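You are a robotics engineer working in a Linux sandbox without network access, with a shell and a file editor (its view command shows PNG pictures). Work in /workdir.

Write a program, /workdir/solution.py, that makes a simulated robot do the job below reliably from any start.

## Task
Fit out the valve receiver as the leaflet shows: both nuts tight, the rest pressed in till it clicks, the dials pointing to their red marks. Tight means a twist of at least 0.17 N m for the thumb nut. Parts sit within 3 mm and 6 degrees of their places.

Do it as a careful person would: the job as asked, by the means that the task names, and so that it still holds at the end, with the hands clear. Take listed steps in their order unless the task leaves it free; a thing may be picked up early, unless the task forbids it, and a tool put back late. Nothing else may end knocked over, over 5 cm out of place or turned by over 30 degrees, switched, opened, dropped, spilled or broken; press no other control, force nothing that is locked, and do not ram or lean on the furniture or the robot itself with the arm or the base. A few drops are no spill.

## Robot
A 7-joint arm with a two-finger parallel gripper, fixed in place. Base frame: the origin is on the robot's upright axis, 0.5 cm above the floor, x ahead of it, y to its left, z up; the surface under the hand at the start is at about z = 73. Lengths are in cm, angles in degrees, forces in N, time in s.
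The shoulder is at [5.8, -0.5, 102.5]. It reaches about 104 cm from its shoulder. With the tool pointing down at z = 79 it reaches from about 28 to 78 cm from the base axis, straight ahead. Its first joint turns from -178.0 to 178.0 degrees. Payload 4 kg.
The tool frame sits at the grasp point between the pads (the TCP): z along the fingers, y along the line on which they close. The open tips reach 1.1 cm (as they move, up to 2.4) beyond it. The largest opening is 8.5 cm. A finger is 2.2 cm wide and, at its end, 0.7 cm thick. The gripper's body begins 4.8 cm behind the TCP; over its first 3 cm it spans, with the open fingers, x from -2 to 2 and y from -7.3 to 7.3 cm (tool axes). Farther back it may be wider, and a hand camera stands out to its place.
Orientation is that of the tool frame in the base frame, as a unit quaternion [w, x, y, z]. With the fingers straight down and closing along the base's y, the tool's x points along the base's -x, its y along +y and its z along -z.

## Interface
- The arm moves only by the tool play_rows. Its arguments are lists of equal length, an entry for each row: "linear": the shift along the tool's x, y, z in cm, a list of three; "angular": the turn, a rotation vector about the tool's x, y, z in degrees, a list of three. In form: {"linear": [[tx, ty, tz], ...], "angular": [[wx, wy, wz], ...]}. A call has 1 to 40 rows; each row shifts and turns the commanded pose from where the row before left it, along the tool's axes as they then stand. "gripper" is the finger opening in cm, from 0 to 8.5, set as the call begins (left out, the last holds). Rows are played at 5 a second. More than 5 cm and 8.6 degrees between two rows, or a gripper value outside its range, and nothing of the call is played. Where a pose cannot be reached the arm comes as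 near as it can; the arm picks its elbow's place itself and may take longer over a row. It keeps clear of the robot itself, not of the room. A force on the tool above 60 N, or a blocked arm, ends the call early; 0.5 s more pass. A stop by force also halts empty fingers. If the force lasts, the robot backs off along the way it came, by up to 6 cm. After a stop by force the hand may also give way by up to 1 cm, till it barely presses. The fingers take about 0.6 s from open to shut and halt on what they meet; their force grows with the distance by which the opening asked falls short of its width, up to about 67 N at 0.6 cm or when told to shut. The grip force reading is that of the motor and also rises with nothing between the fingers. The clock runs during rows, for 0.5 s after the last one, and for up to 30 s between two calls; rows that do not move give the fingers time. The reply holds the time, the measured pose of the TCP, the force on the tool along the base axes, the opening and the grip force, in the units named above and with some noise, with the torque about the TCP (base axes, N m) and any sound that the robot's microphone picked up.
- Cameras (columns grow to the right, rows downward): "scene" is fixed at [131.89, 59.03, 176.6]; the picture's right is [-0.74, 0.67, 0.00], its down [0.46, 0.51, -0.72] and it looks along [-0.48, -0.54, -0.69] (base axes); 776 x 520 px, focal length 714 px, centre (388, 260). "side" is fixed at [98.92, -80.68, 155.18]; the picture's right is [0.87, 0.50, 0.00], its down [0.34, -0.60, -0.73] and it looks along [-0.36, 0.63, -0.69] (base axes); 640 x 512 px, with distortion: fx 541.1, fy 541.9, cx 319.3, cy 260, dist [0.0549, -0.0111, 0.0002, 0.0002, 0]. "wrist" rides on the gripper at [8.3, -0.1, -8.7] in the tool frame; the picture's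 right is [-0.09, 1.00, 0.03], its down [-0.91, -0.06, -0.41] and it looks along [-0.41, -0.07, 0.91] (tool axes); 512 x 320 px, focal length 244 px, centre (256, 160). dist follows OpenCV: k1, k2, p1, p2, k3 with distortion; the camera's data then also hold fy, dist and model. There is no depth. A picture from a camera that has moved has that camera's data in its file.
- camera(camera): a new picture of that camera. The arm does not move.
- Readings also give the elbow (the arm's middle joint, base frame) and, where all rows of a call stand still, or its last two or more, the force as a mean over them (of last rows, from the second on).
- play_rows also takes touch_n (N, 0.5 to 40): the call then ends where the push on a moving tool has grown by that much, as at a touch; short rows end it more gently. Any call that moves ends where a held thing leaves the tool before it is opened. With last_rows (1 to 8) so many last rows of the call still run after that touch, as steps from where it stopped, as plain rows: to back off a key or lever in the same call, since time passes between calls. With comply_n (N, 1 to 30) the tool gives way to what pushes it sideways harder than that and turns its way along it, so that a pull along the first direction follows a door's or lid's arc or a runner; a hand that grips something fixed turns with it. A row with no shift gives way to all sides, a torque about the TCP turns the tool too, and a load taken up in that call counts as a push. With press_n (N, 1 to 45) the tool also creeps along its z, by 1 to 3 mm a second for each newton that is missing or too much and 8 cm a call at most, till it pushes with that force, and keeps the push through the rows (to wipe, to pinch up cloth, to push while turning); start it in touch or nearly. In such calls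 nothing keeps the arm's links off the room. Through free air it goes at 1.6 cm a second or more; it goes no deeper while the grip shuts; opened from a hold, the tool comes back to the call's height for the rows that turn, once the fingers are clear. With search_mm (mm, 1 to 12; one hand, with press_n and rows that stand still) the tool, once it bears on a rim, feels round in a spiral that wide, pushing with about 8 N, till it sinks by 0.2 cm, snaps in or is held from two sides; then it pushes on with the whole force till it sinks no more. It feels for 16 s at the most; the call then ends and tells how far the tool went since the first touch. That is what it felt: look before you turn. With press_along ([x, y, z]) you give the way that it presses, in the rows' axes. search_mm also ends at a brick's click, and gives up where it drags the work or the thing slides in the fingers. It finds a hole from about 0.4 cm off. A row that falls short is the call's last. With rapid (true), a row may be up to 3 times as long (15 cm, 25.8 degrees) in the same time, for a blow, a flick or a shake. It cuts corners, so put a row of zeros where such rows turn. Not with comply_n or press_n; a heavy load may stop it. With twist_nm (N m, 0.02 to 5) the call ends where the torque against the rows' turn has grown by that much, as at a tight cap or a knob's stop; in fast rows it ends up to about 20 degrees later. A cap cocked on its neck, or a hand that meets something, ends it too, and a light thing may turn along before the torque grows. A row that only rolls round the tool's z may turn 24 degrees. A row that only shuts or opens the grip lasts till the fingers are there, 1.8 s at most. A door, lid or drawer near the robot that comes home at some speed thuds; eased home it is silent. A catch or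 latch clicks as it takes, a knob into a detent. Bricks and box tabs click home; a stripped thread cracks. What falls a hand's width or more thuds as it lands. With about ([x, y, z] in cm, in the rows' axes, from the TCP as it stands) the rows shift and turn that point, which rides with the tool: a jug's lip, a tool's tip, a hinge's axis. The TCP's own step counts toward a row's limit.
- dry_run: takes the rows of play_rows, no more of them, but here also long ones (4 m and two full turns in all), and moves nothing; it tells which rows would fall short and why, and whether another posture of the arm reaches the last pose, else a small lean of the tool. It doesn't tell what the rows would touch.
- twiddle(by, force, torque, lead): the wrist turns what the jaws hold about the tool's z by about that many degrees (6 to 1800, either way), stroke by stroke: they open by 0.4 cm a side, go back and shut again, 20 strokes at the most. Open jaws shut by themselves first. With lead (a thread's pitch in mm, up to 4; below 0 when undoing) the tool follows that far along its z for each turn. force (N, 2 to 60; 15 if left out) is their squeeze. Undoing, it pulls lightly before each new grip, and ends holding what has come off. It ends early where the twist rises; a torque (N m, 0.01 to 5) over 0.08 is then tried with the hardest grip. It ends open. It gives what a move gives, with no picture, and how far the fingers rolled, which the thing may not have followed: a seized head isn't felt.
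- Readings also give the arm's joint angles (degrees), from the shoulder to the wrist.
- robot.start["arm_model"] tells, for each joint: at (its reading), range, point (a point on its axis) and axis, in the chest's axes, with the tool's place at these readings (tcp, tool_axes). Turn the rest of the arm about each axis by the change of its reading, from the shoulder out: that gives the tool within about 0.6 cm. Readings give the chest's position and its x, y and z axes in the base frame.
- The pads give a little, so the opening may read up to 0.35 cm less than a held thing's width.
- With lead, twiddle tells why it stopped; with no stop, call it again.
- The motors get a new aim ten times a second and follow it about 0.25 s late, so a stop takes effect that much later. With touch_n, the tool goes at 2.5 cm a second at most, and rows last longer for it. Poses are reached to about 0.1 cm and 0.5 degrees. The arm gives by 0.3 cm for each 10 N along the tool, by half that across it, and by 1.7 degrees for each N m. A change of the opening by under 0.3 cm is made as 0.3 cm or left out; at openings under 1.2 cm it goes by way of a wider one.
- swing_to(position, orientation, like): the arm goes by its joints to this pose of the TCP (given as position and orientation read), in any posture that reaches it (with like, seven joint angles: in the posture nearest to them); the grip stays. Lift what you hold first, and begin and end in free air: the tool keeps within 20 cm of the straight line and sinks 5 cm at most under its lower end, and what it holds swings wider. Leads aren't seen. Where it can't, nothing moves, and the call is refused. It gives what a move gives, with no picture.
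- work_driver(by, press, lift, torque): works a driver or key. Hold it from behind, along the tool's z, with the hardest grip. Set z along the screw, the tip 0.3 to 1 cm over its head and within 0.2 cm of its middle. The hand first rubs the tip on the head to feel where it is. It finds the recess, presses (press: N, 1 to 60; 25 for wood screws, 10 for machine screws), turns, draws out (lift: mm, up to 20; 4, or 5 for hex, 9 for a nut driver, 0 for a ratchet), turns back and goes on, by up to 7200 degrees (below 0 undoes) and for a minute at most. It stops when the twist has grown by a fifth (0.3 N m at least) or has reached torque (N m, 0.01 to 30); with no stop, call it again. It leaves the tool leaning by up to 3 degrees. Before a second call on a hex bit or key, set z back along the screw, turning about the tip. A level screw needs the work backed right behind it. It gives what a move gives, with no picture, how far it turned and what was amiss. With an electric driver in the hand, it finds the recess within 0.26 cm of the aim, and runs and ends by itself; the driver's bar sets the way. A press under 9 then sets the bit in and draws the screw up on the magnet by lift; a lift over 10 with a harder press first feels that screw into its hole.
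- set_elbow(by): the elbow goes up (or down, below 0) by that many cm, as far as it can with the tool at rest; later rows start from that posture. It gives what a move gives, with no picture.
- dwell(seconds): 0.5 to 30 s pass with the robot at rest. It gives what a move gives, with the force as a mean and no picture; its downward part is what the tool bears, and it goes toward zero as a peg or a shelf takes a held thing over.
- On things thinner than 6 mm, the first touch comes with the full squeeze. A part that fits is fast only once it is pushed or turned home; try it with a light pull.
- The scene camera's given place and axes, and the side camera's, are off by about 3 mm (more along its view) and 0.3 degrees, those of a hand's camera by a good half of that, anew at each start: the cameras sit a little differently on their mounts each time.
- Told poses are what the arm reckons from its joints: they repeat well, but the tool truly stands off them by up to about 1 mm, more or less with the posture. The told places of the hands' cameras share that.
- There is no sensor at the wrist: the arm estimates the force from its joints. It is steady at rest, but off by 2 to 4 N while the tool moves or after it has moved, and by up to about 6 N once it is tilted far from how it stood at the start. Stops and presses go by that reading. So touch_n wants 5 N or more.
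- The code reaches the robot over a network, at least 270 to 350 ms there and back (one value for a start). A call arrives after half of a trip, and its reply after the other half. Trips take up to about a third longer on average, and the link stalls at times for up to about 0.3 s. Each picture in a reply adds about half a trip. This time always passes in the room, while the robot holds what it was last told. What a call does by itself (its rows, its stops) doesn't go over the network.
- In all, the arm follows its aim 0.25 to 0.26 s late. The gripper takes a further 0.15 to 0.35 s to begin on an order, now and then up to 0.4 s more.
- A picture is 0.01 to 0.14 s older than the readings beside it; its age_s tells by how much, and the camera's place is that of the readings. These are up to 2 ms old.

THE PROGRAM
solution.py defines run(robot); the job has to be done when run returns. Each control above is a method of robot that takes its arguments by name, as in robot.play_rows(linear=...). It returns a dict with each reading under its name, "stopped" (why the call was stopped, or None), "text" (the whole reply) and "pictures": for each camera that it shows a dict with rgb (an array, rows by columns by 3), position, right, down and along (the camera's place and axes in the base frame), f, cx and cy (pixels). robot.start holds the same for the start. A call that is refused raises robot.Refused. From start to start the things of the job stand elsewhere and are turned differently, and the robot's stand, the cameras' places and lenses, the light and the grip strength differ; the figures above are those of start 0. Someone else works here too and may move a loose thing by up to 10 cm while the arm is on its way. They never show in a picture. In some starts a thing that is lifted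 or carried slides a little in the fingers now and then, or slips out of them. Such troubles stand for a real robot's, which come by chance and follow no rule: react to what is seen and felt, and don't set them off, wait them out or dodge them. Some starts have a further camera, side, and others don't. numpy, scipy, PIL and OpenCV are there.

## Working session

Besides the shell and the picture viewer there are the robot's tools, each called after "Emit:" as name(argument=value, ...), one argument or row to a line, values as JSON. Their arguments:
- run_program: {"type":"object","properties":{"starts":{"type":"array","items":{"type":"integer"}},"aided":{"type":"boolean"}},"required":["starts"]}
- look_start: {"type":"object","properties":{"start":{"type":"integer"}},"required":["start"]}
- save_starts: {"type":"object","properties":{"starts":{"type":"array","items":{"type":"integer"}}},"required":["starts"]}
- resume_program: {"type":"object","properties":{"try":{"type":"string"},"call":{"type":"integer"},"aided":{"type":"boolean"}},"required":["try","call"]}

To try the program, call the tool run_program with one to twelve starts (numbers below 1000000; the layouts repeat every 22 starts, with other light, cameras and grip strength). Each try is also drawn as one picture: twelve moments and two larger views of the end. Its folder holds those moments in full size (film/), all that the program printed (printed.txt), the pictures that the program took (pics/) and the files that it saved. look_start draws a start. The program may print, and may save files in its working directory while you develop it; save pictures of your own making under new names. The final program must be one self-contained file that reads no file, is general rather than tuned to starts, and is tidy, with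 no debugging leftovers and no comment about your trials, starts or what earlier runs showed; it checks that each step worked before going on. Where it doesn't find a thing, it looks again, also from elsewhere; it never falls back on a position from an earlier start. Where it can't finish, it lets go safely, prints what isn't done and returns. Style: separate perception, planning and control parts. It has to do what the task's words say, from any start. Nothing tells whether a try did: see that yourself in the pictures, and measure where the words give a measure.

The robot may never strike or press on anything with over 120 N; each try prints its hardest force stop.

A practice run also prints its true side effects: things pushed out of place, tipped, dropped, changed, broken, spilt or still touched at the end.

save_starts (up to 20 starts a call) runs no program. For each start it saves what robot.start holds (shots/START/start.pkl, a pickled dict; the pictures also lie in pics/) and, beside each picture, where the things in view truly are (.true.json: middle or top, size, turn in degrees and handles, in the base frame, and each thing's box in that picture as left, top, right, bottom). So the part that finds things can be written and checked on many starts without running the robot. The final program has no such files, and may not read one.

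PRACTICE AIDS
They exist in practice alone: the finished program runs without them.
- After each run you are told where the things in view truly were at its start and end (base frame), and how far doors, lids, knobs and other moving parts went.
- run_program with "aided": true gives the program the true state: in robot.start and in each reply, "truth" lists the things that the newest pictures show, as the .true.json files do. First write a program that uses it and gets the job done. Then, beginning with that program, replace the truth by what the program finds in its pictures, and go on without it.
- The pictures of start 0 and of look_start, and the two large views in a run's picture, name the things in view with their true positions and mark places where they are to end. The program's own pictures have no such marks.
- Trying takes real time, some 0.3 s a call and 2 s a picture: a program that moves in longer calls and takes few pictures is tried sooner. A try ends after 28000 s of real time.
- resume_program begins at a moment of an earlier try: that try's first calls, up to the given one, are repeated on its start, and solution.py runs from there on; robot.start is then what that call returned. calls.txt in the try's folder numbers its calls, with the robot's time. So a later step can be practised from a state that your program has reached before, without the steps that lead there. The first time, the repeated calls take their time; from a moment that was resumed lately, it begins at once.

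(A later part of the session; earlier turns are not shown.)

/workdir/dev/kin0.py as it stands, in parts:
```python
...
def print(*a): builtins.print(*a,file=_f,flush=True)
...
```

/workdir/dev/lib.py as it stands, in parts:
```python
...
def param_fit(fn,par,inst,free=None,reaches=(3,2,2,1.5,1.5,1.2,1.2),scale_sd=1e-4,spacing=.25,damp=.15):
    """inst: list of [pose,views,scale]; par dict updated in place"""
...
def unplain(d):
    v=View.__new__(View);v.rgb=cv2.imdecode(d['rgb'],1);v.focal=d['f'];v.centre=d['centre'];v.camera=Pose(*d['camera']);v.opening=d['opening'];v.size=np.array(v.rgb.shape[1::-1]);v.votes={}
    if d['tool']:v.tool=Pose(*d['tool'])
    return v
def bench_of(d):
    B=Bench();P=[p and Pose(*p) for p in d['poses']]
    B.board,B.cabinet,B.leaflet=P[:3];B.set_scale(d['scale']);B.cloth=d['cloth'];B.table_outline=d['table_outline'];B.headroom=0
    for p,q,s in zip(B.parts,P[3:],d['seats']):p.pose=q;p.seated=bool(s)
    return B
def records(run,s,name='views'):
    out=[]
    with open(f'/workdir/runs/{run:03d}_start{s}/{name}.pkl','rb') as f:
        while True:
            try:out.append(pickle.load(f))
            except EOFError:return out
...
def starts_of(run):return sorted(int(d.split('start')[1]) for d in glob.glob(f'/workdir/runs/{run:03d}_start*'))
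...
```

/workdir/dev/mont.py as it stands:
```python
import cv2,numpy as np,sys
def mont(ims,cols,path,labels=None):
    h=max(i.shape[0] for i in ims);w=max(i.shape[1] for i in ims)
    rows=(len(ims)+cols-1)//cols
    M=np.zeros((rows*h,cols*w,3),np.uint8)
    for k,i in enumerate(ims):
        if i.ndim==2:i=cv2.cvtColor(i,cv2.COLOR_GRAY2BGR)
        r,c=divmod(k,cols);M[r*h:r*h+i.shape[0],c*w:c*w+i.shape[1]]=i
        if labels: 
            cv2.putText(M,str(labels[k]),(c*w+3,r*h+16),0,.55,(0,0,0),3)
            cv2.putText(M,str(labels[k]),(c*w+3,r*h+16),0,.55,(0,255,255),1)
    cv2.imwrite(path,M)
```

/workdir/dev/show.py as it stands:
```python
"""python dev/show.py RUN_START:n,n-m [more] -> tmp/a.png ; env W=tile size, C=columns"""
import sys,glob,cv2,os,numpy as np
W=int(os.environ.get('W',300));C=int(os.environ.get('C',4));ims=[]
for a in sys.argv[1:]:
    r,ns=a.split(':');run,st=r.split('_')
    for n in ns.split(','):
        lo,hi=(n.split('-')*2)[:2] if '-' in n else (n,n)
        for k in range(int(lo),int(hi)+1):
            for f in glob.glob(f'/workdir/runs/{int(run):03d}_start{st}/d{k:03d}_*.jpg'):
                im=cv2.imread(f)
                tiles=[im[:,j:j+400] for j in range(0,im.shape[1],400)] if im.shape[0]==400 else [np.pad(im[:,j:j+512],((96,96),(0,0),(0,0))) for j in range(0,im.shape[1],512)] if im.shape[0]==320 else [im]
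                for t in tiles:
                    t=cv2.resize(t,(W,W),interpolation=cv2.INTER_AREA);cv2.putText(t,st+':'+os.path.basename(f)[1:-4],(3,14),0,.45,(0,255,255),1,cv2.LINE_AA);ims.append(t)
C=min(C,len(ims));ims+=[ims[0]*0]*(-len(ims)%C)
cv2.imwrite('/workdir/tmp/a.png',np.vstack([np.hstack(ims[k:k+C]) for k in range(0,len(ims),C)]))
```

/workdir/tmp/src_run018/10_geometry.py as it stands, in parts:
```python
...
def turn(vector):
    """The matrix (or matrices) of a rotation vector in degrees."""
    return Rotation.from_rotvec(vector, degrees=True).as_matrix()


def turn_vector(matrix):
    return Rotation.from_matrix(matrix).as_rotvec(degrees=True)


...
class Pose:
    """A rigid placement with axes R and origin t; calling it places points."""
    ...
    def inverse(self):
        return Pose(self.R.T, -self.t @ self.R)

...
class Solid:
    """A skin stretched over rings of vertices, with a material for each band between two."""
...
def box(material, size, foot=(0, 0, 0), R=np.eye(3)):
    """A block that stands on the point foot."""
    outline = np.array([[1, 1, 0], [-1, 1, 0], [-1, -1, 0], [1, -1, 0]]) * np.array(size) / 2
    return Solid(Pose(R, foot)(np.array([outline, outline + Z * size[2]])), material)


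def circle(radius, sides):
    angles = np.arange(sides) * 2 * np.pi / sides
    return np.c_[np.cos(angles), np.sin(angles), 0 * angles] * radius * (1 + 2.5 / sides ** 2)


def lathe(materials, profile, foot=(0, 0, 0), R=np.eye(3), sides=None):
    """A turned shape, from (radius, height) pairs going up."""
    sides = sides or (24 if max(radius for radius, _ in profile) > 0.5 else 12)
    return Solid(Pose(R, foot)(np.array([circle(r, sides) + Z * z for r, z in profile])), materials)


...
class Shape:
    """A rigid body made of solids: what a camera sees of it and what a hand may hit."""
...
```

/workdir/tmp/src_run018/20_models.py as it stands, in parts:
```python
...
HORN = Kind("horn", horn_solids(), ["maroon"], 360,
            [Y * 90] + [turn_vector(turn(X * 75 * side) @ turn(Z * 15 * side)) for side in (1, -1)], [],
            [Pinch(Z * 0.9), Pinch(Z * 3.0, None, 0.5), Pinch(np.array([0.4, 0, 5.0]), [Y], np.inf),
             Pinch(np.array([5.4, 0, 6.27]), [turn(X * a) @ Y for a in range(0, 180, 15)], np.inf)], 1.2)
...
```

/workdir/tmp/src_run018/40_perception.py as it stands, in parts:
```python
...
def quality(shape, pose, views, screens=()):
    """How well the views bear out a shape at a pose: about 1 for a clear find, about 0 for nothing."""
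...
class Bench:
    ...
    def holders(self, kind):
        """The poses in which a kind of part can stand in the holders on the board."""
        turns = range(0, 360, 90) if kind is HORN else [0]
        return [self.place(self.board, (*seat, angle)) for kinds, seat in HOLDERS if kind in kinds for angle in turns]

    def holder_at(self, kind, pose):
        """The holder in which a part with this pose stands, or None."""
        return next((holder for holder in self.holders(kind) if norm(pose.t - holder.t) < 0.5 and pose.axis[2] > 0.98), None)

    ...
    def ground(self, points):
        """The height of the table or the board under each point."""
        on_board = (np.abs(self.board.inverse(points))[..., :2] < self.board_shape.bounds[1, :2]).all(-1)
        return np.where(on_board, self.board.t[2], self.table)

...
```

```bash
cd /workdir && for s in 5 8 10 11 12 18 19 20 43 16 0; do echo "-- $s"; awk '/^== horn/{f=1} f' runs/018_start$s/log.txt | grep -E "^(==|poke|CLICK|NO CLICK|eased|d[0-9]+_(seat|done|inspect)|plan|width)" | head -12 | cut -c1-130; done; grep -n "HORN" -A12 src/20_models.py | head -60
```

```text
-- 5
== horn attempt 1 call 963 t 2189 cpu 102 wall 3519
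d116_inspect_horn q 0.77 true-est [-0.03 -0.19 -0.25] tilt 0/0 yaw 174.0/84
plan direct 1.3 lean 12.0 [-0.75 -0.    1.85] 3.3 horn back 0.0
width 1.51 for 1.5 arrived True
d119_seat_horn q 0.04 true-est [ 0.   -0.   -0.18] tilt 0/1 yaw 10.0/-80
d120_seat_horn q 0.01 true-est [-0.1   0.03 -0.11] tilt 0/2 yaw 11.0/-79
poke [0. 0. 0.] [ 0.09  0.02 -0.83] [ 0.09  0.02 -0.83] elev 47
CLICK [-0.02  0.03 -0.12] [ 0.24  0.09 -0.09]
eased [0.07 0.05 0.18] [-0.1  -0.15 -0.18]
d121_done_horn q 0.16 true-est [-0.07  0.   -0.07] tilt 0/1 yaw 10.0/-80
-- 8
== horn attempt 1 call 1130 t 2712 cpu 120 wall 4475
d132_inspect_horn q 0.59 true-est [ 0.02  0.03 -0.37] tilt 0/0 yaw -179.0/90
plan direct 2.5 lean 12.0 [-0.75 -0.    2.09] 2.5 horn back 1.5
width 1.58 for 1.6 arrived True
d135_seat_horn q 0.00 true-est [ 0.06 -0.01 -0.27] tilt 1/1 yaw 89.0/-1
d136_seat_horn q 0.02 true-est [ 0.07 -0.05 -0.34] tilt 1/1 yaw 89.0/-1
poke [0. 0. 0.] [0.42 0.03 0.34] [ 0.61  0.03 -0.17] elev 50
NO CLICK [ 0.01  0.13 -0.69] [ 0.07 -0.12  0.24]
eased [0.61 0.01 0.32] [-0.11 -1.01  0.15]
d138_seat_horn q -0.00 true-est [-0.31  0.05 -0.  ] tilt 17/6 yaw -90.0/-179
d139_seat_horn q -0.02 true-est [-0.31  0.11  0.02] tilt 11/2 yaw -89.0/-178
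poke [0. 0. 0.] [ 0.03 -0.01 -0.45] [ 0.03 -0.01 -0.45] elev 49
-- 10
== horn attempt 1 call 1050 t 2361 cpu 126 wall 3635
d125_inspect_horn q 0.77 true-est [-0.01 -0.06 -0.31] tilt 0/0 yaw -175.0/95
plan direct 1.3 lean 12.0 [-0.4  -0.    1.84] 3.4 horn back 0.0
width 1.6 for 1.6 arrived True
d128_seat_horn q 0.02 true-est [-0.02 -0.04 -0.28] tilt 0/1 yaw 92.0/2
d129_seat_horn q 0.00 true-est [-0.13 -0.07 -0.22] tilt 1/2 yaw 93.0/3
poke [0. 0. 0.] [0.07 0.06 0.4 ] [ 0.14 -0.   -0.76] elev 50
CLICK [-0.11 -0.01 -0.15] [-0.02  0.34  0.12]
eased [ 0.03 -0.01  0.25] [0.07 0.14 0.06]
d130_done_horn q 0.18 true-est [-0.06 -0.02 -0.02] tilt 0/1 yaw 93.0/2
-- 11
== horn attempt 1 call 923 t 2067 cpu 82 wall 3439
d111_inspect_horn q 0.77 true-est [ 0.3  -0.12 -0.01] tilt 90/90 yaw -100.0/-121
plan relay 3.6 lean 25.0 [0.   0.   1.12] 4.0 horn back 0.0
width 2.16 for 2.2 arrived True
== horn attempt 2 call 943 t 2130 cpu 90 wall 3502
d114_inspect_horn q 1.01 true-est [ 0.2  -0.14 -0.05] tilt 90/90 yaw -120.0/62
plan direct 2.4 lean 66.0 [-0.4  -0.    1.84] 3.4 horn back 0.0
width 1.63 for 1.6 arrived True
d117_seat_horn q 0.09 true-est [ 0.1  -0.05 -0.23] tilt 1/2 yaw -12.0/-104
d118_seat_horn q 0.02 true-est [ 0.1  -0.04 -0.27] tilt 1/1 yaw -10.0/-101
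poke [0. 0. 0.] [-0.03 -0.04 -0.97] [-0.03 -0.04 -0.97] elev 42
CLICK [-0.  0.  0.] [0. 0. 0.]
-- 12
== horn attempt 1 call 918 t 2010 cpu 89 wall 3077
d115_inspect_horn q 0.85 true-est [-0.07  0.23  0.04] tilt 86/86 yaw 3.0/-88
plan relay 3.8 lean 4.0 [0.   0.   1.53] 3.9 horn back 0.0
width 2.03 for 2.1 arrived True
== horn attempt 2 call 940 t 2081 cpu 97 wall 3154
d118_inspect_horn q 0.92 true-est [ 0.02 -0.18 -0.  ] tilt 90/90 yaw -180.0/38
plan direct 2.7 lean 66.0 [-0.4 -0.   2.1] 3.3 horn back 0.0
width 1.51 for 1.5 arrived True
d121_seat_horn q 0.06 true-est [-0.07  0.29 -0.12] tilt 3/1 yaw -2.0/-90
d122_seat_horn q 0.01 true-est [-0.15  0.24 -0.09] tilt 4/1 yaw -1.0/-89
poke [0. 0. 0.] [ 0.02 -0.02  0.26] [-0.04  0.04  0.24] elev 39
poke [-0.26 -0.02  0.  ] [-0.27  0.01 -0.36] [-0.27  0.01 -0.36] elev 39
-- 18
== horn attempt 1 call 936 t 2104 cpu 119 wall 3316
d112_inspect_horn q 0.73 true-est [-0.07 -0.05 -0.27] tilt 0/0 yaw -177.0/93
plan direct 1.2 lean 12.0 [-0.4  -0.    1.84] 3.4 horn back 0.0
width 1.65 for 1.6 arrived True
d115_seat_horn q 0.04 true-est [-0.09  0.01 -0.31] tilt 0/2 yaw 152.0/62
d116_seat_horn q 0.05 true-est [-0.03  0.02 -0.29] tilt 1/1 yaw 153.0/62
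poke [0. 0. 0.] [-0.01 -0.05 -0.02] [ 0.14 -0.3  -1.18] elev 52
CLICK [-0.09  0.13  0.11] [ 0.02 -0.64 -0.32]
eased [ 0.06 -0.16  0.13] [-0.55 -0.2   0.03]
d117_done_horn q 0.20 true-est [-0.12  0.04  0.02] tilt 0/1 yaw 154.0/62
-- 19
== horn attempt 1 call 921 t 2142 cpu 91 wall 3140
d120_inspect_horn q 0.88 true-est [ 0.06  0.03 -0.39] tilt 0/0 yaw 180.0/90
plan direct 1.2 lean 12.0 [-0.4  -0.    1.84] 3.4 horn back 0.0
width 1.61 for 1.6 arrived True
d123_seat_horn q 0.07 true-est [-0.05 -0.04 -0.44] tilt 1/0 yaw -89.0/-178
d124_seat_horn q 0.11 true-est [-0.13 -0.06 -0.43] tilt 1/2 yaw -88.0/-179
poke [0. 0. 0.] [ 0.07 -0.02 -0.58] [ 0.07 -0.02 -0.58] elev 52
CLICK [-0.26 -0.03 -0.25] [-0.22 -0.46  0.02]
eased [-0.19 -0.06  0.34] [ 0.22  0.18 -0.08]
d125_done_horn q 0.26 true-est [ 0.12 -0.03 -0.1 ] tilt 0/0 yaw -88.0/-178
-- 20
== horn attempt 1 call 949 t 2183 cpu 95 wall 3473
d112_inspect_horn q 0.92 true-est [-0.01 -0.1  -0.31] tilt 0/0 yaw 179.0/89
plan direct 1.7 lean 24.0 [-0.4  -0.    2.09] 3.4 horn back 0.0
width 1.59 for 1.6 arrived True
d115_seat_horn q 0.06 true-est [ 0.03  0.01 -0.27] tilt 3/2 yaw 117.0/26
d116_seat_horn q 0.03 true-est [-0.08 -0.   -0.48] tilt 2/2 yaw 118.0/26
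poke [0. 0. 0.] [-0.03 -0.02 -0.69] [-0.03 -0.02 -0.69] elev 41
CLICK [ 0.61 -0.01 -0.14] [ 0.9  -2.47  0.78]
eased [ 0.59 -0.03  0.31] [-0.34 -2.87  0.71]
d117_done_horn q 0.05 true-est [-0.12 -0.05 -0.07] tilt 2/2 yaw 118.0/27
-- 43
== horn attempt 1 call 939 t 2143 cpu 106 wall 3183
d115_inspect_horn q 0.82 true-est [-0.02 -0.06 -0.29] tilt 0/1 yaw -139.0/131
plan direct 1.4 lean 11.0 [-0.4  -0.    1.84] 3.4 horn back 0.0
width 1.59 for 1.6 arrived True
d118_seat_horn q 0.03 true-est [-0.04  0.08 -0.34] tilt 0/1 yaw 130.0/39
d119_seat_horn q 0.01 true-est [ 0.    0.09 -0.38] tilt 1/1 yaw 131.0/41
poke [0. 0. 0.] [ 0.01 -0.01 -0.7 ] [ 0.01 -0.01 -0.7 ] elev 51
CLICK [-0.11  0.05 -0.19] [-0.05 -0.26  0.2 ]
eased [-0.09  0.04  0.29] [-0.46 -0.08 -0.01]
d120_done_horn q 0.19 true-est [-0.17 -0.02 -0.03] tilt 0/1 yaw 131.0/40
-- 16
== horn attempt 1 call 901 t 2097 cpu 93 wall 3378
d112_inspect_horn q 0.90 true-est [-0.05  0.01 -0.26] tilt 0/1 yaw 176.0/86
plan direct 5.2 lean 34.0 [0.4  0.   2.35] 2.4 horn back 1.5
width 1.48 for 1.5 arrived True
d115_seat_horn q 0.51 true-est [-0.11 -0.02 -0.3 ] tilt 3/2 yaw 162.0/72
d116_seat_horn q 0.46 true-est [-0.13 -0.01 -0.26] tilt 3/2 yaw 162.0/72
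poke [0. 0. 0.] [0.02 0.12 0.44] [0.03 0.19 0.37] elev 88
poke [-0.09 -0.09  0.  ] [-0.14 -0.01  0.37] [-0.06  0.09  0.36] elev 88
poke [ 0.04 -0.09  0.  ] [ 0.12 -0.01  0.32] [0.18 0.21 0.29] elev 88
poke [ 0.04 -0.11  0.  ] [ 0.04 -0.02  0.35] [0.03 0.19 0.3 ] elev 88
poke [ 0.05 -0.1   0.  ] [ 0.06 -0.01  0.3 ] [0.03 0.11 0.28] elev 88
poke [-0.12 -0.12  0.  ] [-0.1  -0.15  0.26] [-0.06 -0.02  0.22] elev 88
-- 0
== horn attempt 1 call 1667 t 3726 cpu 182 wall 5280
d168_inspect_horn q 0.74 true-est [-0.12  0.04 -0.14] tilt 90/89 yaw 79.0/27
plan relay 3.8 lean 24.0 [0.   0.   1.12] 4.0 horn back 0.0
width 2.16 for 2.2 arrived True
== horn attempt 2 call 1691 t 3791 cpu 189 wall 5343
d171_inspect_horn q 0.87 true-est [0.02 0.21 0.02] tilt 90/90 yaw -30.0/-80
plan direct 2.7 lean 66.0 [-0.4  -0.    2.09] 3.4 horn back 0.0
width 1.63 for 1.6 arrived True
d174_seat_horn q 0.12 true-est [ 0.07  0.09 -0.25] tilt 3/3 yaw -3.0/-93
d175_seat_horn q 0.04 true-est [ 0.    0.02 -0.23] tilt 2/2 yaw -3.0/-92
poke [0. 0. 0.] [-0.01 -0.05  0.12] [ 0.01  0.03 -1.01] elev 41
CLICK [-0.01 -0.01 -0.01] [-0.1  -0.   -0.41]
207:HORN = Kind("horn", horn_solids(), ["maroon"], 360,
208-            [Y * 90] + [turn_vector(turn(X * 75 * side) @ turn(Z * 15 * side)) for side in (1, -1)], [],
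209-            [Pinch(Z * 0.9), Pinch(Z * 3.0, None, 0.5), Pinch(np.array([0.4, 0, 5.0]), [Y], np.inf),
210-             Pinch(np.array([5.4, 0, 6.27]), [turn(X * a) @ Y for a in range(0, 180, 15)], np.inf)], 1.2)
211-ORANGE_COIL, GREEN_COIL = coil("orange", 2.1), coil("green", 2.7)
212-VALVES = RED_VALVE, GOLD_VALVE, SILVER_VALVE = valve("red"), valve("gold"), valve("silver")
213-
214-# The leaflet's steps in order; for each part its seat (x, y, z, turn) on the cabinet.
215-STEPS = [
216-    [(TRANSFORMER, (12, 0, 0, 0))],
217-    [(NUT, (12, 5, 0.4, 0)), (NUT, (12, -5, 0.4, 0))],
218-    [(CONDENSER, (-2.8, 0.6, 1.2, 0)), (CONDENSER, (2.8, 0.6, 1.2, 0))],
219-    [(DIAL, (-5.2, -4.4, 0.2, 90)), (DIAL, (1.8, -4.4, 0.2, 90))],
--
223:    [(HORN, (-12, -2.8, 1.7, -90))],
224-]
225-
226-# The holders on the board in which parts can stand: which kinds they take, and their seats.
227-HOLDERS = [
228-    *[(VALVES, (x, 7, 1.2)) for x in (-32.75, -26.05, -19.35)],
229-    *[((CONDENSER, ORANGE_COIL, GREEN_COIL), (x, y, 1.2))
230-      for x, y in ((-32.15, -6.8), (-25.75, -6.8), (-31.45, 0), (-21.95, 0))],
231-    ((PILOT,), (-19.45, -6.8, 1.2)),
232:    ((HORN,), (19.95, 7.2, 1.5)),
233-]
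```

```bash
cd /workdir && grep -n "def horn_solids" -A22 src/20_models.py; grep -n "horn\|1.7" src/20_models.py | head; W=700 C=2 python dev/show.py 18_11:111,114; sed -n 1,200p dev/lib.py | grep -n "^def "
```

```text
151:def horn_solids():
152-    """The horn's mouth opens along +x; each station is (x, z, bend, radius)."""
153-    stations = [(0, 1.4, 0, 0.71), (0, 3, 2, 0.71), (0.18, 4.3, 20, 0.81), (0.76, 5.4, 45, 0.93),
154-                (1.45, 5.83, 60, 1.09), (2.4, 6.16, 72, 1.36), (3.6, 6.28, 86, 1.88), (4.5, 6.27, 90, 2.51),
155-                (5.3, 6.27, 90, 3.64), (5.41, 6.27, 90, 3.87), (5.52, 6.27, 90, 3.9), (5.53, 6.27, 90, 3.8)]
156-    rings = [Pose(turn(Y * bend), (x, 0, z))(circle(radius, 24)) for x, z, bend, radius in stations]
157-    neck = Solid(rings, ["maroon"] * 8 + ["brass"] * 2 + ["maroon"])
158-    return [neck, lathe("brass", [(1.08, 0), (1.08, 1.4)]), box("brass", (1.16, 1.16, 1.2), (0, 0, -1.2))]
159-
160-
161-@dataclass
162-class Pinch:
163-    """A place where the pads can hold a part, and the lines along which they get a firm hold there."""
164-    point: np.ndarray
165-    axes: list = None     # None for any line across a round part
166-    cost: float = 0.0     # infinite where the hold is only good enough for moving the part
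167-
168-
169-@dataclass(eq=False)
170-class Kind:
171-    """A sort of part. Its frame has z up when it is fitted, and its origin where it meets its seat."""
172-    name: str
173-    solids: list
88:    solids += socket("brass", (1.8, 1.8), 7.2, -4.4, ONE_PIN, 0.17) + square_socket("brass", 3.02, 1.7, -12, -2.8)
92:    solids += [lathe("brass", [(0.25, 0), (0.25, 1.7)], (12, y, 0)) for y in (-5, 5)]
111:    profile = [(1.3, 0), (1.3, 2.15), (1.38, 2.7), (1.8, 4.6), (1.75, 5.58), (1.53, 6.3), (0.99, 7.05), (0.25, 7.45)]
136:    return [lathe("brass", [(0.75, 0), (0.75, 0.5), (1.21, 0.63), (1.21, 1.78)]),
137:            disc("hole", 0.22, (0, 0, 1.78)), disc("hole", 0.22, (0, 0, 0), turn(X * 180))]
147:    return [box("steel", (2.6, 12.38, 0.36)), box("black", (4.12, 1.74, 3.82), (0, 0, 0.36)),
151:def horn_solids():
152:    """The horn's mouth opens along +x; each station is (x, z, bend, radius)."""
200:                   [Pinch(Z * 3.0, [X]), Pinch(Z * 2.5, [Y], 0.2)], 1.7, 1)
205:            [Pinch(Z * 1.75), Pinch(Z * 0.06, None, np.inf)], 1.2, 0)
9:def draw(view,items,k=2,centre=None,half=None,out=None,dots=False):
20:def tool_of(r):
22:def told_mount(s):
25:def load(s,run='00[56]'):
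33:def param_fit(fn,par,inst,free=None,reaches=(3,2,2,1.5,1.5,1.2,1.2),scale_sd=1e-4,spacing=.25,damp=.15):
66:def bench(s):
72:def unplain(d):
76:def bench_of(d):
81:def records(run,s,name='views'):
87:def rec(run,s,n):
90:def starts_of(run):return sorted(int(d.split('start')[1]) for d in glob.glob(f'/workdir/runs/{run:03d}_start*'))
91:def sheet(ims,C=6,path='/workdir/tmp/a.png'):
94:def tag(im,text):
96:def key_of(kind):return {'orange coil':'orange','green coil':'green','pilot light':'pilot','thumb nut':'nut'}.get(kind.name,kind.name)
```

View /workdir/tmp/a.png

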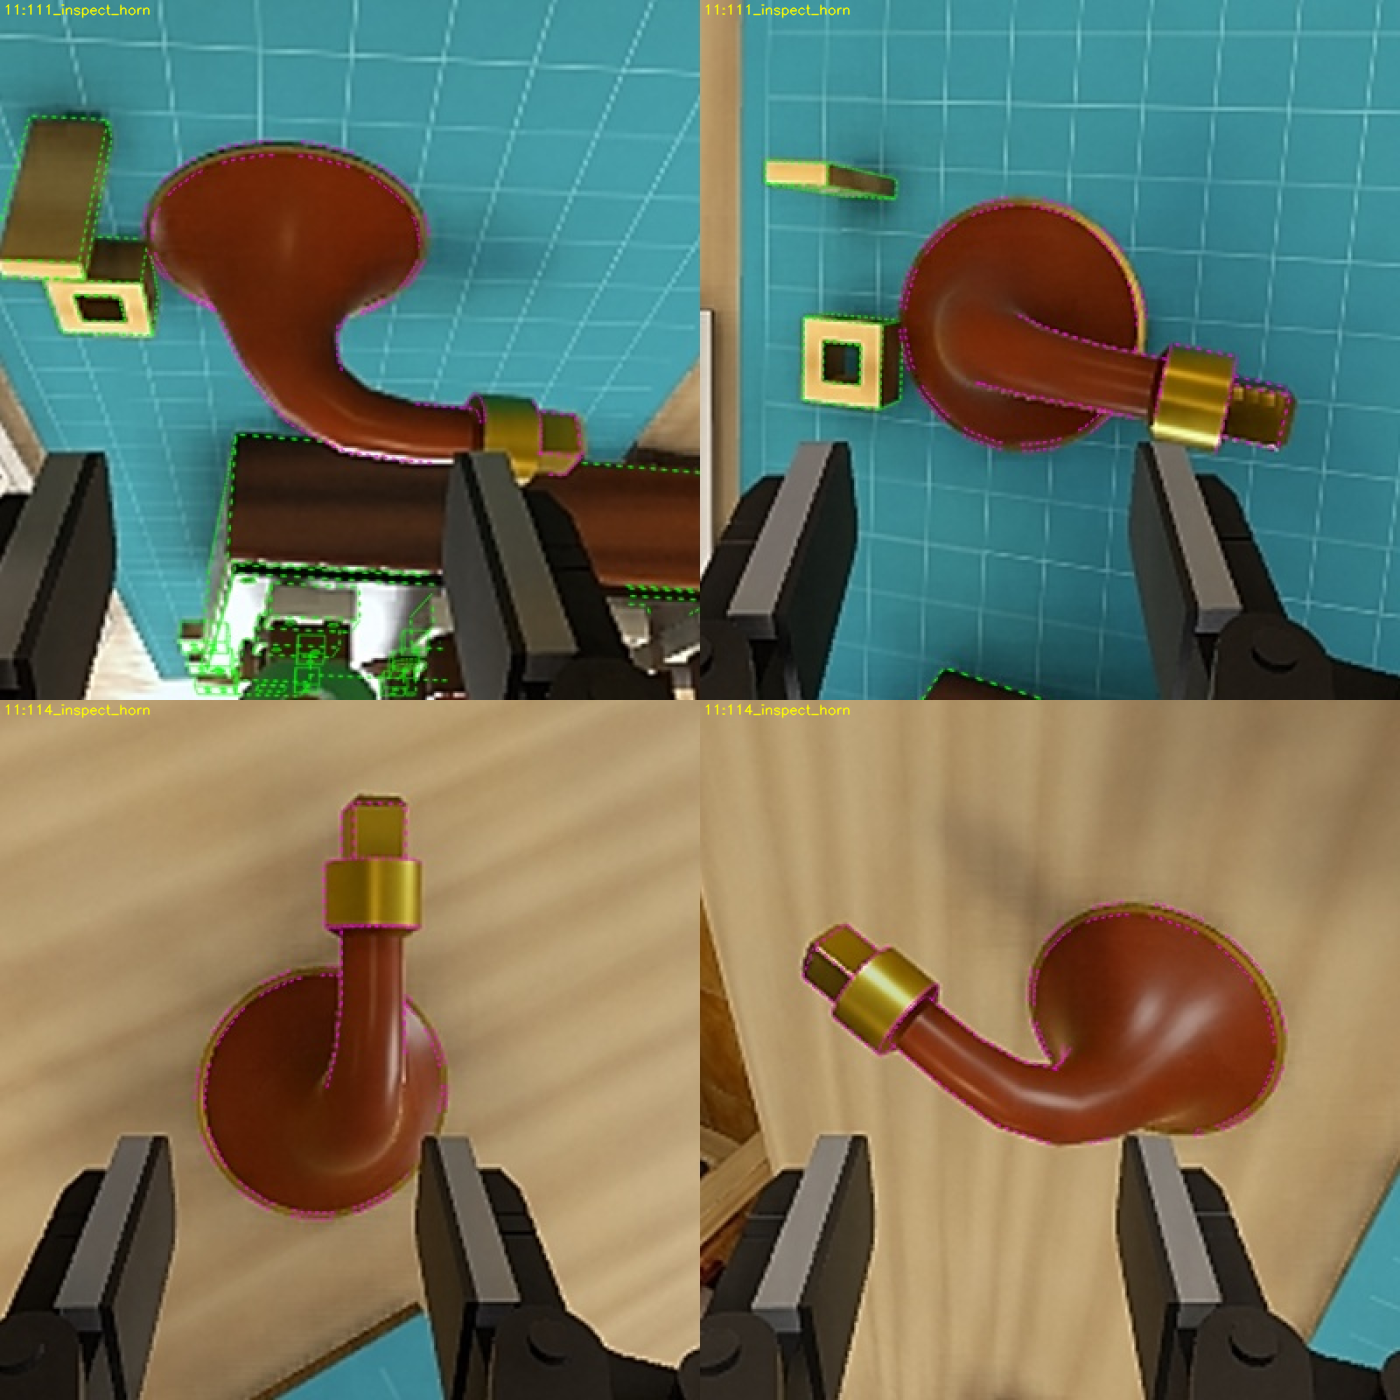

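```bash
cd /workdir && sed -n 30,100p dev/lib.py; cat src/90_dbg.py | sed -n 60,118p
```

```text
    V=[(l[0],View(l[1],M,8.52) if l[0]!='scene' else View(l[1])) for l in L]
    for (n,v),l in zip(V,L):v.truth=l[2];v.name=n
    return [v for n,v in V],T,(cab[0]['size'][0]+cab[0]['size'][1])/46
def param_fit(fn,par,inst,free=None,reaches=(3,2,2,1.5,1.5,1.2,1.2),scale_sd=1e-4,spacing=.25,damp=.15):
    """inst: list of [pose,views,scale]; par dict updated in place"""
    free=free or list(par)
    for reach in reaches:
        n=len(free);H=np.eye(n)/damp**2;g=np.zeros(n);sup=[]
        sh=Shape(fn(par),1,spacing);eps=1e-6
        shs=[Shape(fn({**par,k:par[k]+eps}),1,spacing) for k in free]
        for x in shs:x.hides=lambda p,e:sh._last
        oh=sh.hides
        def hid(p,e): sh._last=oh(p,e);return sh._last
        sh.hides=hid
        back=[]
        for I in inst:
            pose,views,s=I;J=[];r=[];w=[];ll=0
            for v in views:
                eye=pose.inverse(v.camera.t)/s
                P,S,M,C=sh.outline(eye);keep=v.shows(pose(P*s))
                if keep.sum()<3:continue
                try:dP=np.stack([(x.outline(eye)[0]-P)/eps for x in shs],1)[keep]*s@pose.R.T
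                except Exception as e:continue
                t=Tracing.__new__(Tracing);t.view=v;t.points=P[keep]*s;t.spans=S[keep]*s;t.trust=np.where(C[keep],.4,1);t.materials=M[keep]
                m,ra,le,cl=t.match(pose,reach);Q=pose(t.points)-pose.t
                J.append(np.c_[ra,np.radians(np.cross(Q,ra)),dot(ra,Q),dot(dP,ra[:,None])]);r.append(m)
                wd=max(.5*reach,.8);w.append(le*cl/(1+(m/wd)**2)**2/wd**2);ll+=le.sum()
            if not J:continue
            J=np.vstack(J);r=np.concatenate(r);w=np.concatenate(w);A=(J.T*w)@J;b=(J.T*w)@r;sup.append(w.sum()*wd**2/ll)
            A[:7,:7]+=np.diag(np.array([.3,.3,.3,3,3,3,scale_sd])**-2.);Ai=np.linalg.inv(A[:7,:7])
            H+=A[7:,7:]-A[7:,:7]@Ai@A[:7,7:];g+=b[7:]-A[7:,:7]@Ai@b[:7];back.append((I,Ai,A[:7,7:],b[:7]))
        d=np.linalg.solve(H,g)
        for k,x in zip(free,d):par[k]+=x
        for I,Ai,B,b in back:
            x=Ai@(b-B@d);I[0]=Pose(turn(x[3:6])@I[0].R,I[0].t+x[:3]);I[2]*=1+x[6]
    print({k:round(float(par[k]),3) for k in par},'support',np.round(np.mean(sup),3))
def bench(s):
    d=pickle.load(open(f'/workdir/tmp/bench{s}.pkl','rb'));B=Bench();P=[p and Pose(*p) for p in d['poses']]
    B.board,B.cabinet,B.leaflet=P[:3];B.set_scale(d['scale']);B.cloth=d['cloth'];B.table_outline=d['table_outline']
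    for p,q in zip(B.parts,P[3:]):p.pose=q
    B.headroom=0
    return B
def unplain(d):
    v=View.__new__(View);v.rgb=cv2.imdecode(d['rgb'],1);v.focal=d['f'];v.centre=d['centre'];v.camera=Pose(*d['camera']);v.opening=d['opening'];v.size=np.array(v.rgb.shape[1::-1]);v.votes={}
    if d['tool']:v.tool=Pose(*d['tool'])
    return v
def bench_of(d):
    B=Bench();P=[p and Pose(*p) for p in d['poses']]
    B.board,B.cabinet,B.leaflet=P[:3];B.set_scale(d['scale']);B.cloth=d['cloth'];B.table_outline=d['table_outline'];B.headroom=0
    for p,q,s in zip(B.parts,P[3:],d['seats']):p.pose=q;p.seated=bool(s)
    return B
def records(run,s,name='views'):
    out=[]
    with open(f'/workdir/runs/{run:03d}_start{s}/{name}.pkl','rb') as f:
        while True:
            try:out.append(pickle.load(f))
            except EOFError:return out
def rec(run,s,n):
    r=[r for r in records(run,s) if r['name'].startswith(f'd{n:03d}')][0];B=bench_of(r['state'])
    return B,(B.parts[r['part']] if r['part'] is not None else None),[unplain(v) for v in r['views']],r
def starts_of(run):return sorted(int(d.split('start')[1]) for d in glob.glob(f'/workdir/runs/{run:03d}_start*'))
def sheet(ims,C=6,path='/workdir/tmp/a.png'):
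    ims=list(ims);C=min(C,len(ims));ims+=[ims[0]*0]*(-len(ims)%C)
    cv2.imwrite(path,np.vstack([np.hstack(ims[k:k+C]) for k in range(0,len(ims),C)]))
def tag(im,text):
    cv2.putText(im,text,(3,14),0,.45,(0,255,255),1,cv2.LINE_AA);return im
def key_of(kind):return {'orange coil':'orange','green coil':'green','pilot light':'pilot','thumb nut':'nut'}.get(kind.name,kind.name)
        return ''
    t = min(ts, key=lambda t: norm(t['centre'] - part.middle))
    return f"true-est {np.array(t['centre']) - part.middle} tilt {t['tilt']}/{angle_between(part.pose.axis, Z):.0f} yaw {t['yaw']}/{heading(part.pose.R[:, 0]):.0f}"


def overlay(view, items, centre=None, half=None, out=400):
    if centre is not None:
        u = view.project(np.array(centre)); k = out / 2 / (half * view.focal / norm(centre - view.camera.t)); off = out / 2 - k * u; size = (out, out)
    else:
        k, off, size = 1, np.zeros(2), tuple(map(int, view.size))
    im = cv2.warpAffine(view.rgb[..., ::-1].copy(), np.array([[k, 0, off[0]], [0, k, off[1]]], float), size, flags=cv2.INTER_CUBIC)
    for n, (sh, po) in enumerate(items):
        t = Tracing(sh, po, view, items[:1] if n else ())
        for a, b in zip(view.project(po(t.points - t.spans * .2)) * k + off, view.project(po(t.points + t.spans * .2)) * k + off):
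            if max(abs(a).max(), abs(b).max()) < 5000:
                cv2.line(im, tuple((a * 16).astype(int)), tuple((b * 16).astype(int)), (0, 255, 0) if n else (255, 0, 255), 1, cv2.LINE_AA, 4)
    return im


def plain(view):
    return dict(rgb=view.rgb, f=view.focal, centre=view.centre, camera=(view.camera.R, view.camera.t), opening=view.opening,
                tool=(view.tool.R, view.tool.t) if hasattr(view, 'tool') else None)


def state(fitter):
    B = fitter.bench
    return dict(scale=B.scale, table=B.table, cloth=B.cloth, table_outline=B.table_outline, seats=[p.seated for p in B.parts],
                poses=[p and (p.R, p.t) for p in [B.board, B.cabinet, B.leaflet] + [p.pose for p in B.parts]],
                mount=[(m.R, m.t) for m in (fitter.hand.mount.told, fitter.hand.mount.true)], joints=fitter.hand.joints, shoulder=fitter.hand.arm.shoulder)


def report(fitter, tag, views, part=None):
    if not _DBG['file']:
        return
    B = fitter.bench
    _DBG['n'] += 1
    name = f"d{_DBG['n']:03d}_{tag}" + ('_' + part.kind.name.replace(' ', '') if part else '')
    if part is None:
        for p in B.parts:
            log('  ', p.kind.name, 'q %.2f' % p.quality, truth_of(p))
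        ims = [overlay(v, B.screens()) for v in views]
        ims += [ims[0] * 0] * (-len(ims) % 3)
        im = np.vstack([np.hstack(ims[k:k + 3]) for k in range(0, len(ims), 3)])
    elif part.pose is None:
        log(name, 'not found')
        im = np.hstack([overlay(v, []) for v in views])
    else:
        log(name, 'q %.2f' % quality(part.shape, part.pose, views, B.screens(part, part.middle)), truth_of(part))
        im = np.hstack([overlay(v, [(part.shape, part.pose), (B.cabinet_shape, B.cabinet), (B.holder_shape, B.board)], part.middle, part.shape.radius + 2.5) for v in views])
    cv2.imwrite(name + '.jpg', im)
    with open('views.pkl', 'ab') as f:
        pickle.dump(dict(name=name, part=part and B.parts.index(part), state=state(fitter), truth=_DBG['truth'],
                         views=[{**plain(v), 'rgb': cv2.imencode('.jpg', v.rgb, [cv2.IMWRITE_JPEG_QUALITY, 96, cv2.IMWRITE_JPEG_SAMPLING_FACTOR, cv2.IMWRITE_JPEG_SAMPLING_FACTOR_444])[1]} for v in views]), f)


def mark(fitter, part, attempt):
    log(f"== {part.kind.name} attempt {attempt} call {_DBG['calls']} t {_DBG['time']:.0f} cpu {time.process_time():.0f} wall {time.time() - _DBG['t0']:.0f}")
    with open('states.pkl', 'ab') as f:
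        pickle.dump((_DBG['calls'], state(fitter)), f)
```

```bash
cd /workdir/dev && cat > horn3.py <<'E'
from lib import *
inst=[];names=[]
for run in (18,10):
  for s in starts_of(run):
    try:R=records(run,s)
    except Exception as e:continue
    k=0
    for r in R:
        if r['name'].endswith('inspect_horn') and k<2:
            B=bench_of(r['state']);p=B.parts[13]
            if not p.pose:continue
            V=[unplain(v) for v in r['views']]
            q=quality(p.shape,p.pose,V)
            if q<.55:continue
            k+=1
            h=B.holder_at(HORN,p.pose)
            inst.append([p.pose,V,B.scale]);names.append((run,s,r['name'][:4],h,B))
            print(run,s,r['name'],len(V),'q%.2f'%q,'holder',h and ((B.holders(HORN)[0].inverse@p.pose).t.round(2),turn_vector((B.holders(HORN)[0].inverse@p.pose).R).round(1)),'ground %.2f'%(p.pose(p.shape.vertices)[:,2].min()-B.ground(p.middle)))
    del R
st=[(0, 1.4, 0, 0.71), (0, 3, 2, 0.71), (0.18, 4.3, 20, 0.81), (0.76, 5.4, 45, 0.93),(1.45, 5.83, 60, 1.09), (2.4, 6.16, 72, 1.36), (3.6, 6.28, 86, 1.88), (4.5, 6.27, 90, 2.51),(5.3, 6.27, 90, 3.64)]
par=dict(peg=1.2,w=1.16,ch=1.4,cr=1.08,r0=.71,r1=.71,x2=.18,r2=.81,z3=5.4,r3=.93,z4=5.83,r4=1.09,z5=6.16,r5=1.36,z6=6.28,r6=1.88,zb=6.27,r7=2.51,xb=5.3,r8=3.64,r9=3.87,xm=5.52)
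def fn(p):
    stations=[(0,p['ch'],0,p['r0']),(0,3,2,p['r1']),(p['x2'],4.3,20,p['r2']),(.76,p['z3'],45,p['r3']),(1.45,p['z4'],60,p['r4']),(2.4,p['z5'],72,p['r5']),(3.6,p['z6'],86,p['r6']),(4.5,p['zb'],90,p['r7']),
      (p['xb'],p['zb'],90,p['r8']),(p['xb']+.11,p['zb'],90,p['r9']),(p['xm'],p['zb'],90,p['r9']+.03),(p['xm']+.01,p['zb'],90,p['r9']-.07)]
    rings = [Pose(turn(Y * bend), (x, 0, z))(circle(radius, 24)) for x, z, bend, radius in stations]
    neck = Solid(rings, ["maroon"] * 8 + ["brass"] * 2 + ["maroon"])
    return [neck, lathe("brass", [(p['cr'], 0), (p['cr'], p['ch'])]), box("brass", (p['w'], p['w'], p['peg']), (0, 0, -p['peg']))]
param_fit(fn,par,inst,reaches=(4,3,3,2,2,1.5,1.5,1.2))
sh=Shape(fn(par),1)
for (pose,V,sc),(run,s,n,h,B) in zip(inst,names):
    sh=Shape(fn(par),sc)
    print(run,s,n,'q%.2f'%quality(sh,pose,V),'holder',h and ((B.holders(HORN)[0].inverse@pose).t.round(2),turn_vector((B.holders(HORN)[0].inverse@pose).R).round(1)),'ground %.2f'%(pose(sh.vertices)[:,2].min()-B.ground(pose(sh.middle))))
E
time python horn3.py
```

```text
18 0 d168_inspect_horn 2 q0.74 holder None ground 0.01
18 0 d171_inspect_horn 2 q0.87 holder None ground 0.00
18 5 d116_inspect_horn 2 q0.76 holder (array([ 0.08, -0.03,  0.12]), array([-0.,  0., -0.])) ground 0.40
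18 8 d132_inspect_horn 2 q0.60 holder (array([0.01, 0.08, 0.22]), array([-0. , -0. , -0.7])) ground 0.50
18 10 d125_inspect_horn 2 q0.76 holder (array([ 0.05, -0.04,  0.16]), array([-0. , -0. ,  0.2])) ground 0.45
18 11 d111_inspect_horn 2 q0.76 holder None ground 0.02
18 11 d114_inspect_horn 2 q1.01 holder None ground -0.02
18 12 d115_inspect_horn 2 q0.85 holder None ground 0.02
18 12 d118_inspect_horn 2 q0.92 holder None ground 0.05
18 16 d112_inspect_horn 2 q0.90 holder (array([-0.07, -0.03,  0.15]), array([-0. ,  1. ,  0.2])) ground 0.41
18 16 d119_inspect_horn 2 q0.98 holder None ground -0.07
18 18 d112_inspect_horn 2 q0.74 holder (array([0.07, 0.02, 0.12]), array([ 0. , -0. ,  0.3])) ground 0.41
18 19 d120_inspect_horn 2 q0.88 holder (array([0.04, 0.  , 0.16]), array([-0. , -0. ,  0.3])) ground 0.45
18 20 d112_inspect_horn 2 q0.91 holder (array([ 0.09, -0.02,  0.07]), array([0. , 0. , 0.1])) ground 0.37
18 43 d115_inspect_horn 2 q0.80 holder (array([-0.04,  0.01,  0.18]), array([-0. ,  0.6,  0.1])) ground 0.46
10 0 d190_inspect_horn 2 q0.76 holder None ground 0.02
10 0 d193_inspect_horn 2 q0.96 holder None ground 0.17
10 1 d319_inspect_horn 2 q1.05 holder None ground 0.07
10 1 d322_inspect_horn 2 q0.94 holder None ground -0.05
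10 2 d182_inspect_horn 2 q0.86 holder None ground 0.03
10 3 d120_inspect_horn 2 q0.67 holder (array([0.12, 0.01, 0.09]), array([-0., -0.,  0.])) ground 0.38
10 4 d130_inspect_horn 2 q0.60 holder None ground 0.07
10 4 d133_inspect_horn 2 q0.91 holder None ground -0.08
10 6 d178_inspect_horn 2 q0.77 holder (array([-0.05, -0.04,  0.2 ]), array([-0.5,  0.8,  0.1])) ground 0.46
10 13 d118_inspect_horn 2 q0.69 holder (array([ 0.02, -0.01,  0.12]), array([ 0. , -0. , -0.4])) ground 0.40
10 14 d118_inspect_horn 2 q0.75 holder (array([ 0.11, -0.04,  0.1 ]), array([-0. , -0. ,  0.4])) ground 0.38
10 15 d180_inspect_horn 2 q0.70 holder (array([-0.  ,  0.05,  0.18]), array([ 0. , -0. ,  0.2])) ground 0.45
10 15 d183_inspect_horn 2 q0.88 holder None ground -0.17
10 16 d296_inspect_horn 2 q0.78 holder (array([0.04, 0.05, 0.13]), array([-0. , -0. , -0.2])) ground 0.41
10 16 d299_inspect_horn 2 q0.95 holder None ground 0.01
10 29 d126_inspect_horn 2 q0.67 holder None ground -0.05
10 29 d143_inspect_horn 2 q0.99 holder None ground 0.14
10 31 d117_inspect_horn 2 q0.71 holder (array([0.05, 0.  , 0.19]), array([ 0. , -0. ,  0.4])) ground 0.48
{'peg': 1.326, 'w': 1.129, 'ch': 1.413, 'cr': 1.066, 'r0': 0.66, 'r1': 0.717, 'x2': 0.18, 'r2': 0.807, 'z3': 5.33, 'r3': 0.933, 'z4': 5.816, 'r4': 1.077, 'z5': 6.129, 'r5': 1.355, 'z6': 6.227, 'r6': 1.893, 'zb': 6.263, 'r7': 2.514, 'xb': 5.293, 'r8': 3.725, 'r9': 3.849, 'xm': 5.494} support 0.48
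18 0 d168 q0.87 holder None ground 0.03
18 0 d171 q1.07 holder None ground 0.06
18 5 d116 q0.79 holder (array([ 0.  , -0.04,  0.1 ]), array([-0.2,  0.7,  0.1])) ground 0.26
18 8 d132 q0.63 holder (array([0.01, 0.08, 0.23]), array([ 0.3, -0. , -0.4])) ground 0.40
18 10 d125 q0.76 holder (array([-0.01, -0.07,  0.14]), array([-0.8,  0.7, -0.1])) ground 0.29
18 11 d111 q0.77 holder None ground 0.01
18 11 d114 q0.94 holder None ground 0.04
18 12 d115 q0.91 holder None ground 0.04
18 12 d118 q0.97 holder None ground 0.06
18 16 d112 q0.87 holder (array([-0.1 , -0.03,  0.15]), array([-0.3,  1.3,  0.4])) ground 0.30
18 16 d119 q1.12 holder None ground -0.03
18 18 d112 q0.82 holder (array([0.05, 0.01, 0.14]), array([-0.2,  0.3,  0.2])) ground 0.30
18 19 d120 q0.87 holder (array([0.12, 0.  , 0.15]), array([ 0.1, -0.7,  0.5])) ground 0.32
18 20 d112 q0.92 holder (array([-0.02, -0.05,  0.1 ]), array([-0.4,  0.9,  0.4])) ground 0.26
18 43 d115 q0.79 holder (array([-0.01,  0.03,  0.07]), array([0. , 0.4, 0.1])) ground 0.24
10 0 d190 q0.90 holder None ground 0.03
10 0 d193 q0.84 holder None ground 0.18
10 1 d319 q0.87 holder None ground 0.14
10 1 d322 q0.99 holder None ground -0.03
10 2 d182 q0.74 holder None ground 0.07
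10 3 d120 q0.69 holder (array([ 0.1 , -0.01,  0.07]), array([-0.4,  0.3,  0.1])) ground 0.23
10 4 d130 q0.68 holder None ground 0.08
10 4 d133 q1.01 holder None ground -0.02
10 6 d178 q0.77 holder (array([-0.03, -0.02,  0.12]), array([-0.5,  0.7, -0. ])) ground 0.27
10 13 d118 q0.74 holder (array([0.04, 0.02, 0.12]), array([ 0.2,  0.1, -0.4])) ground 0.28
10 14 d118 q0.72 holder (array([ 0.09, -0.07,  0.12]), array([-0.5,  0.3,  0.3])) ground 0.27
10 15 d180 q0.69 holder (array([0.03, 0.06, 0.18]), array([ 0.2, -0.1,  0.4])) ground 0.34
10 15 d183 q0.85 holder None ground -0.14
10 16 d296 q0.76 holder (array([0.04, 0.02, 0.1 ]), array([-0.3,  0.1, -0.4])) ground 0.25
10 16 d299 q0.79 holder None ground 0.03
10 29 d126 q0.75 holder None ground -0.02
10 29 d143 q1.03 holder None ground 0.17
10 31 d117 q0.77 holder (array([0.06, 0.11, 0.19]), array([1. , 0.1, 0.5])) ground 0.35
real	0m16.375s
user	0m15.585s
sys	0m0.727s
```

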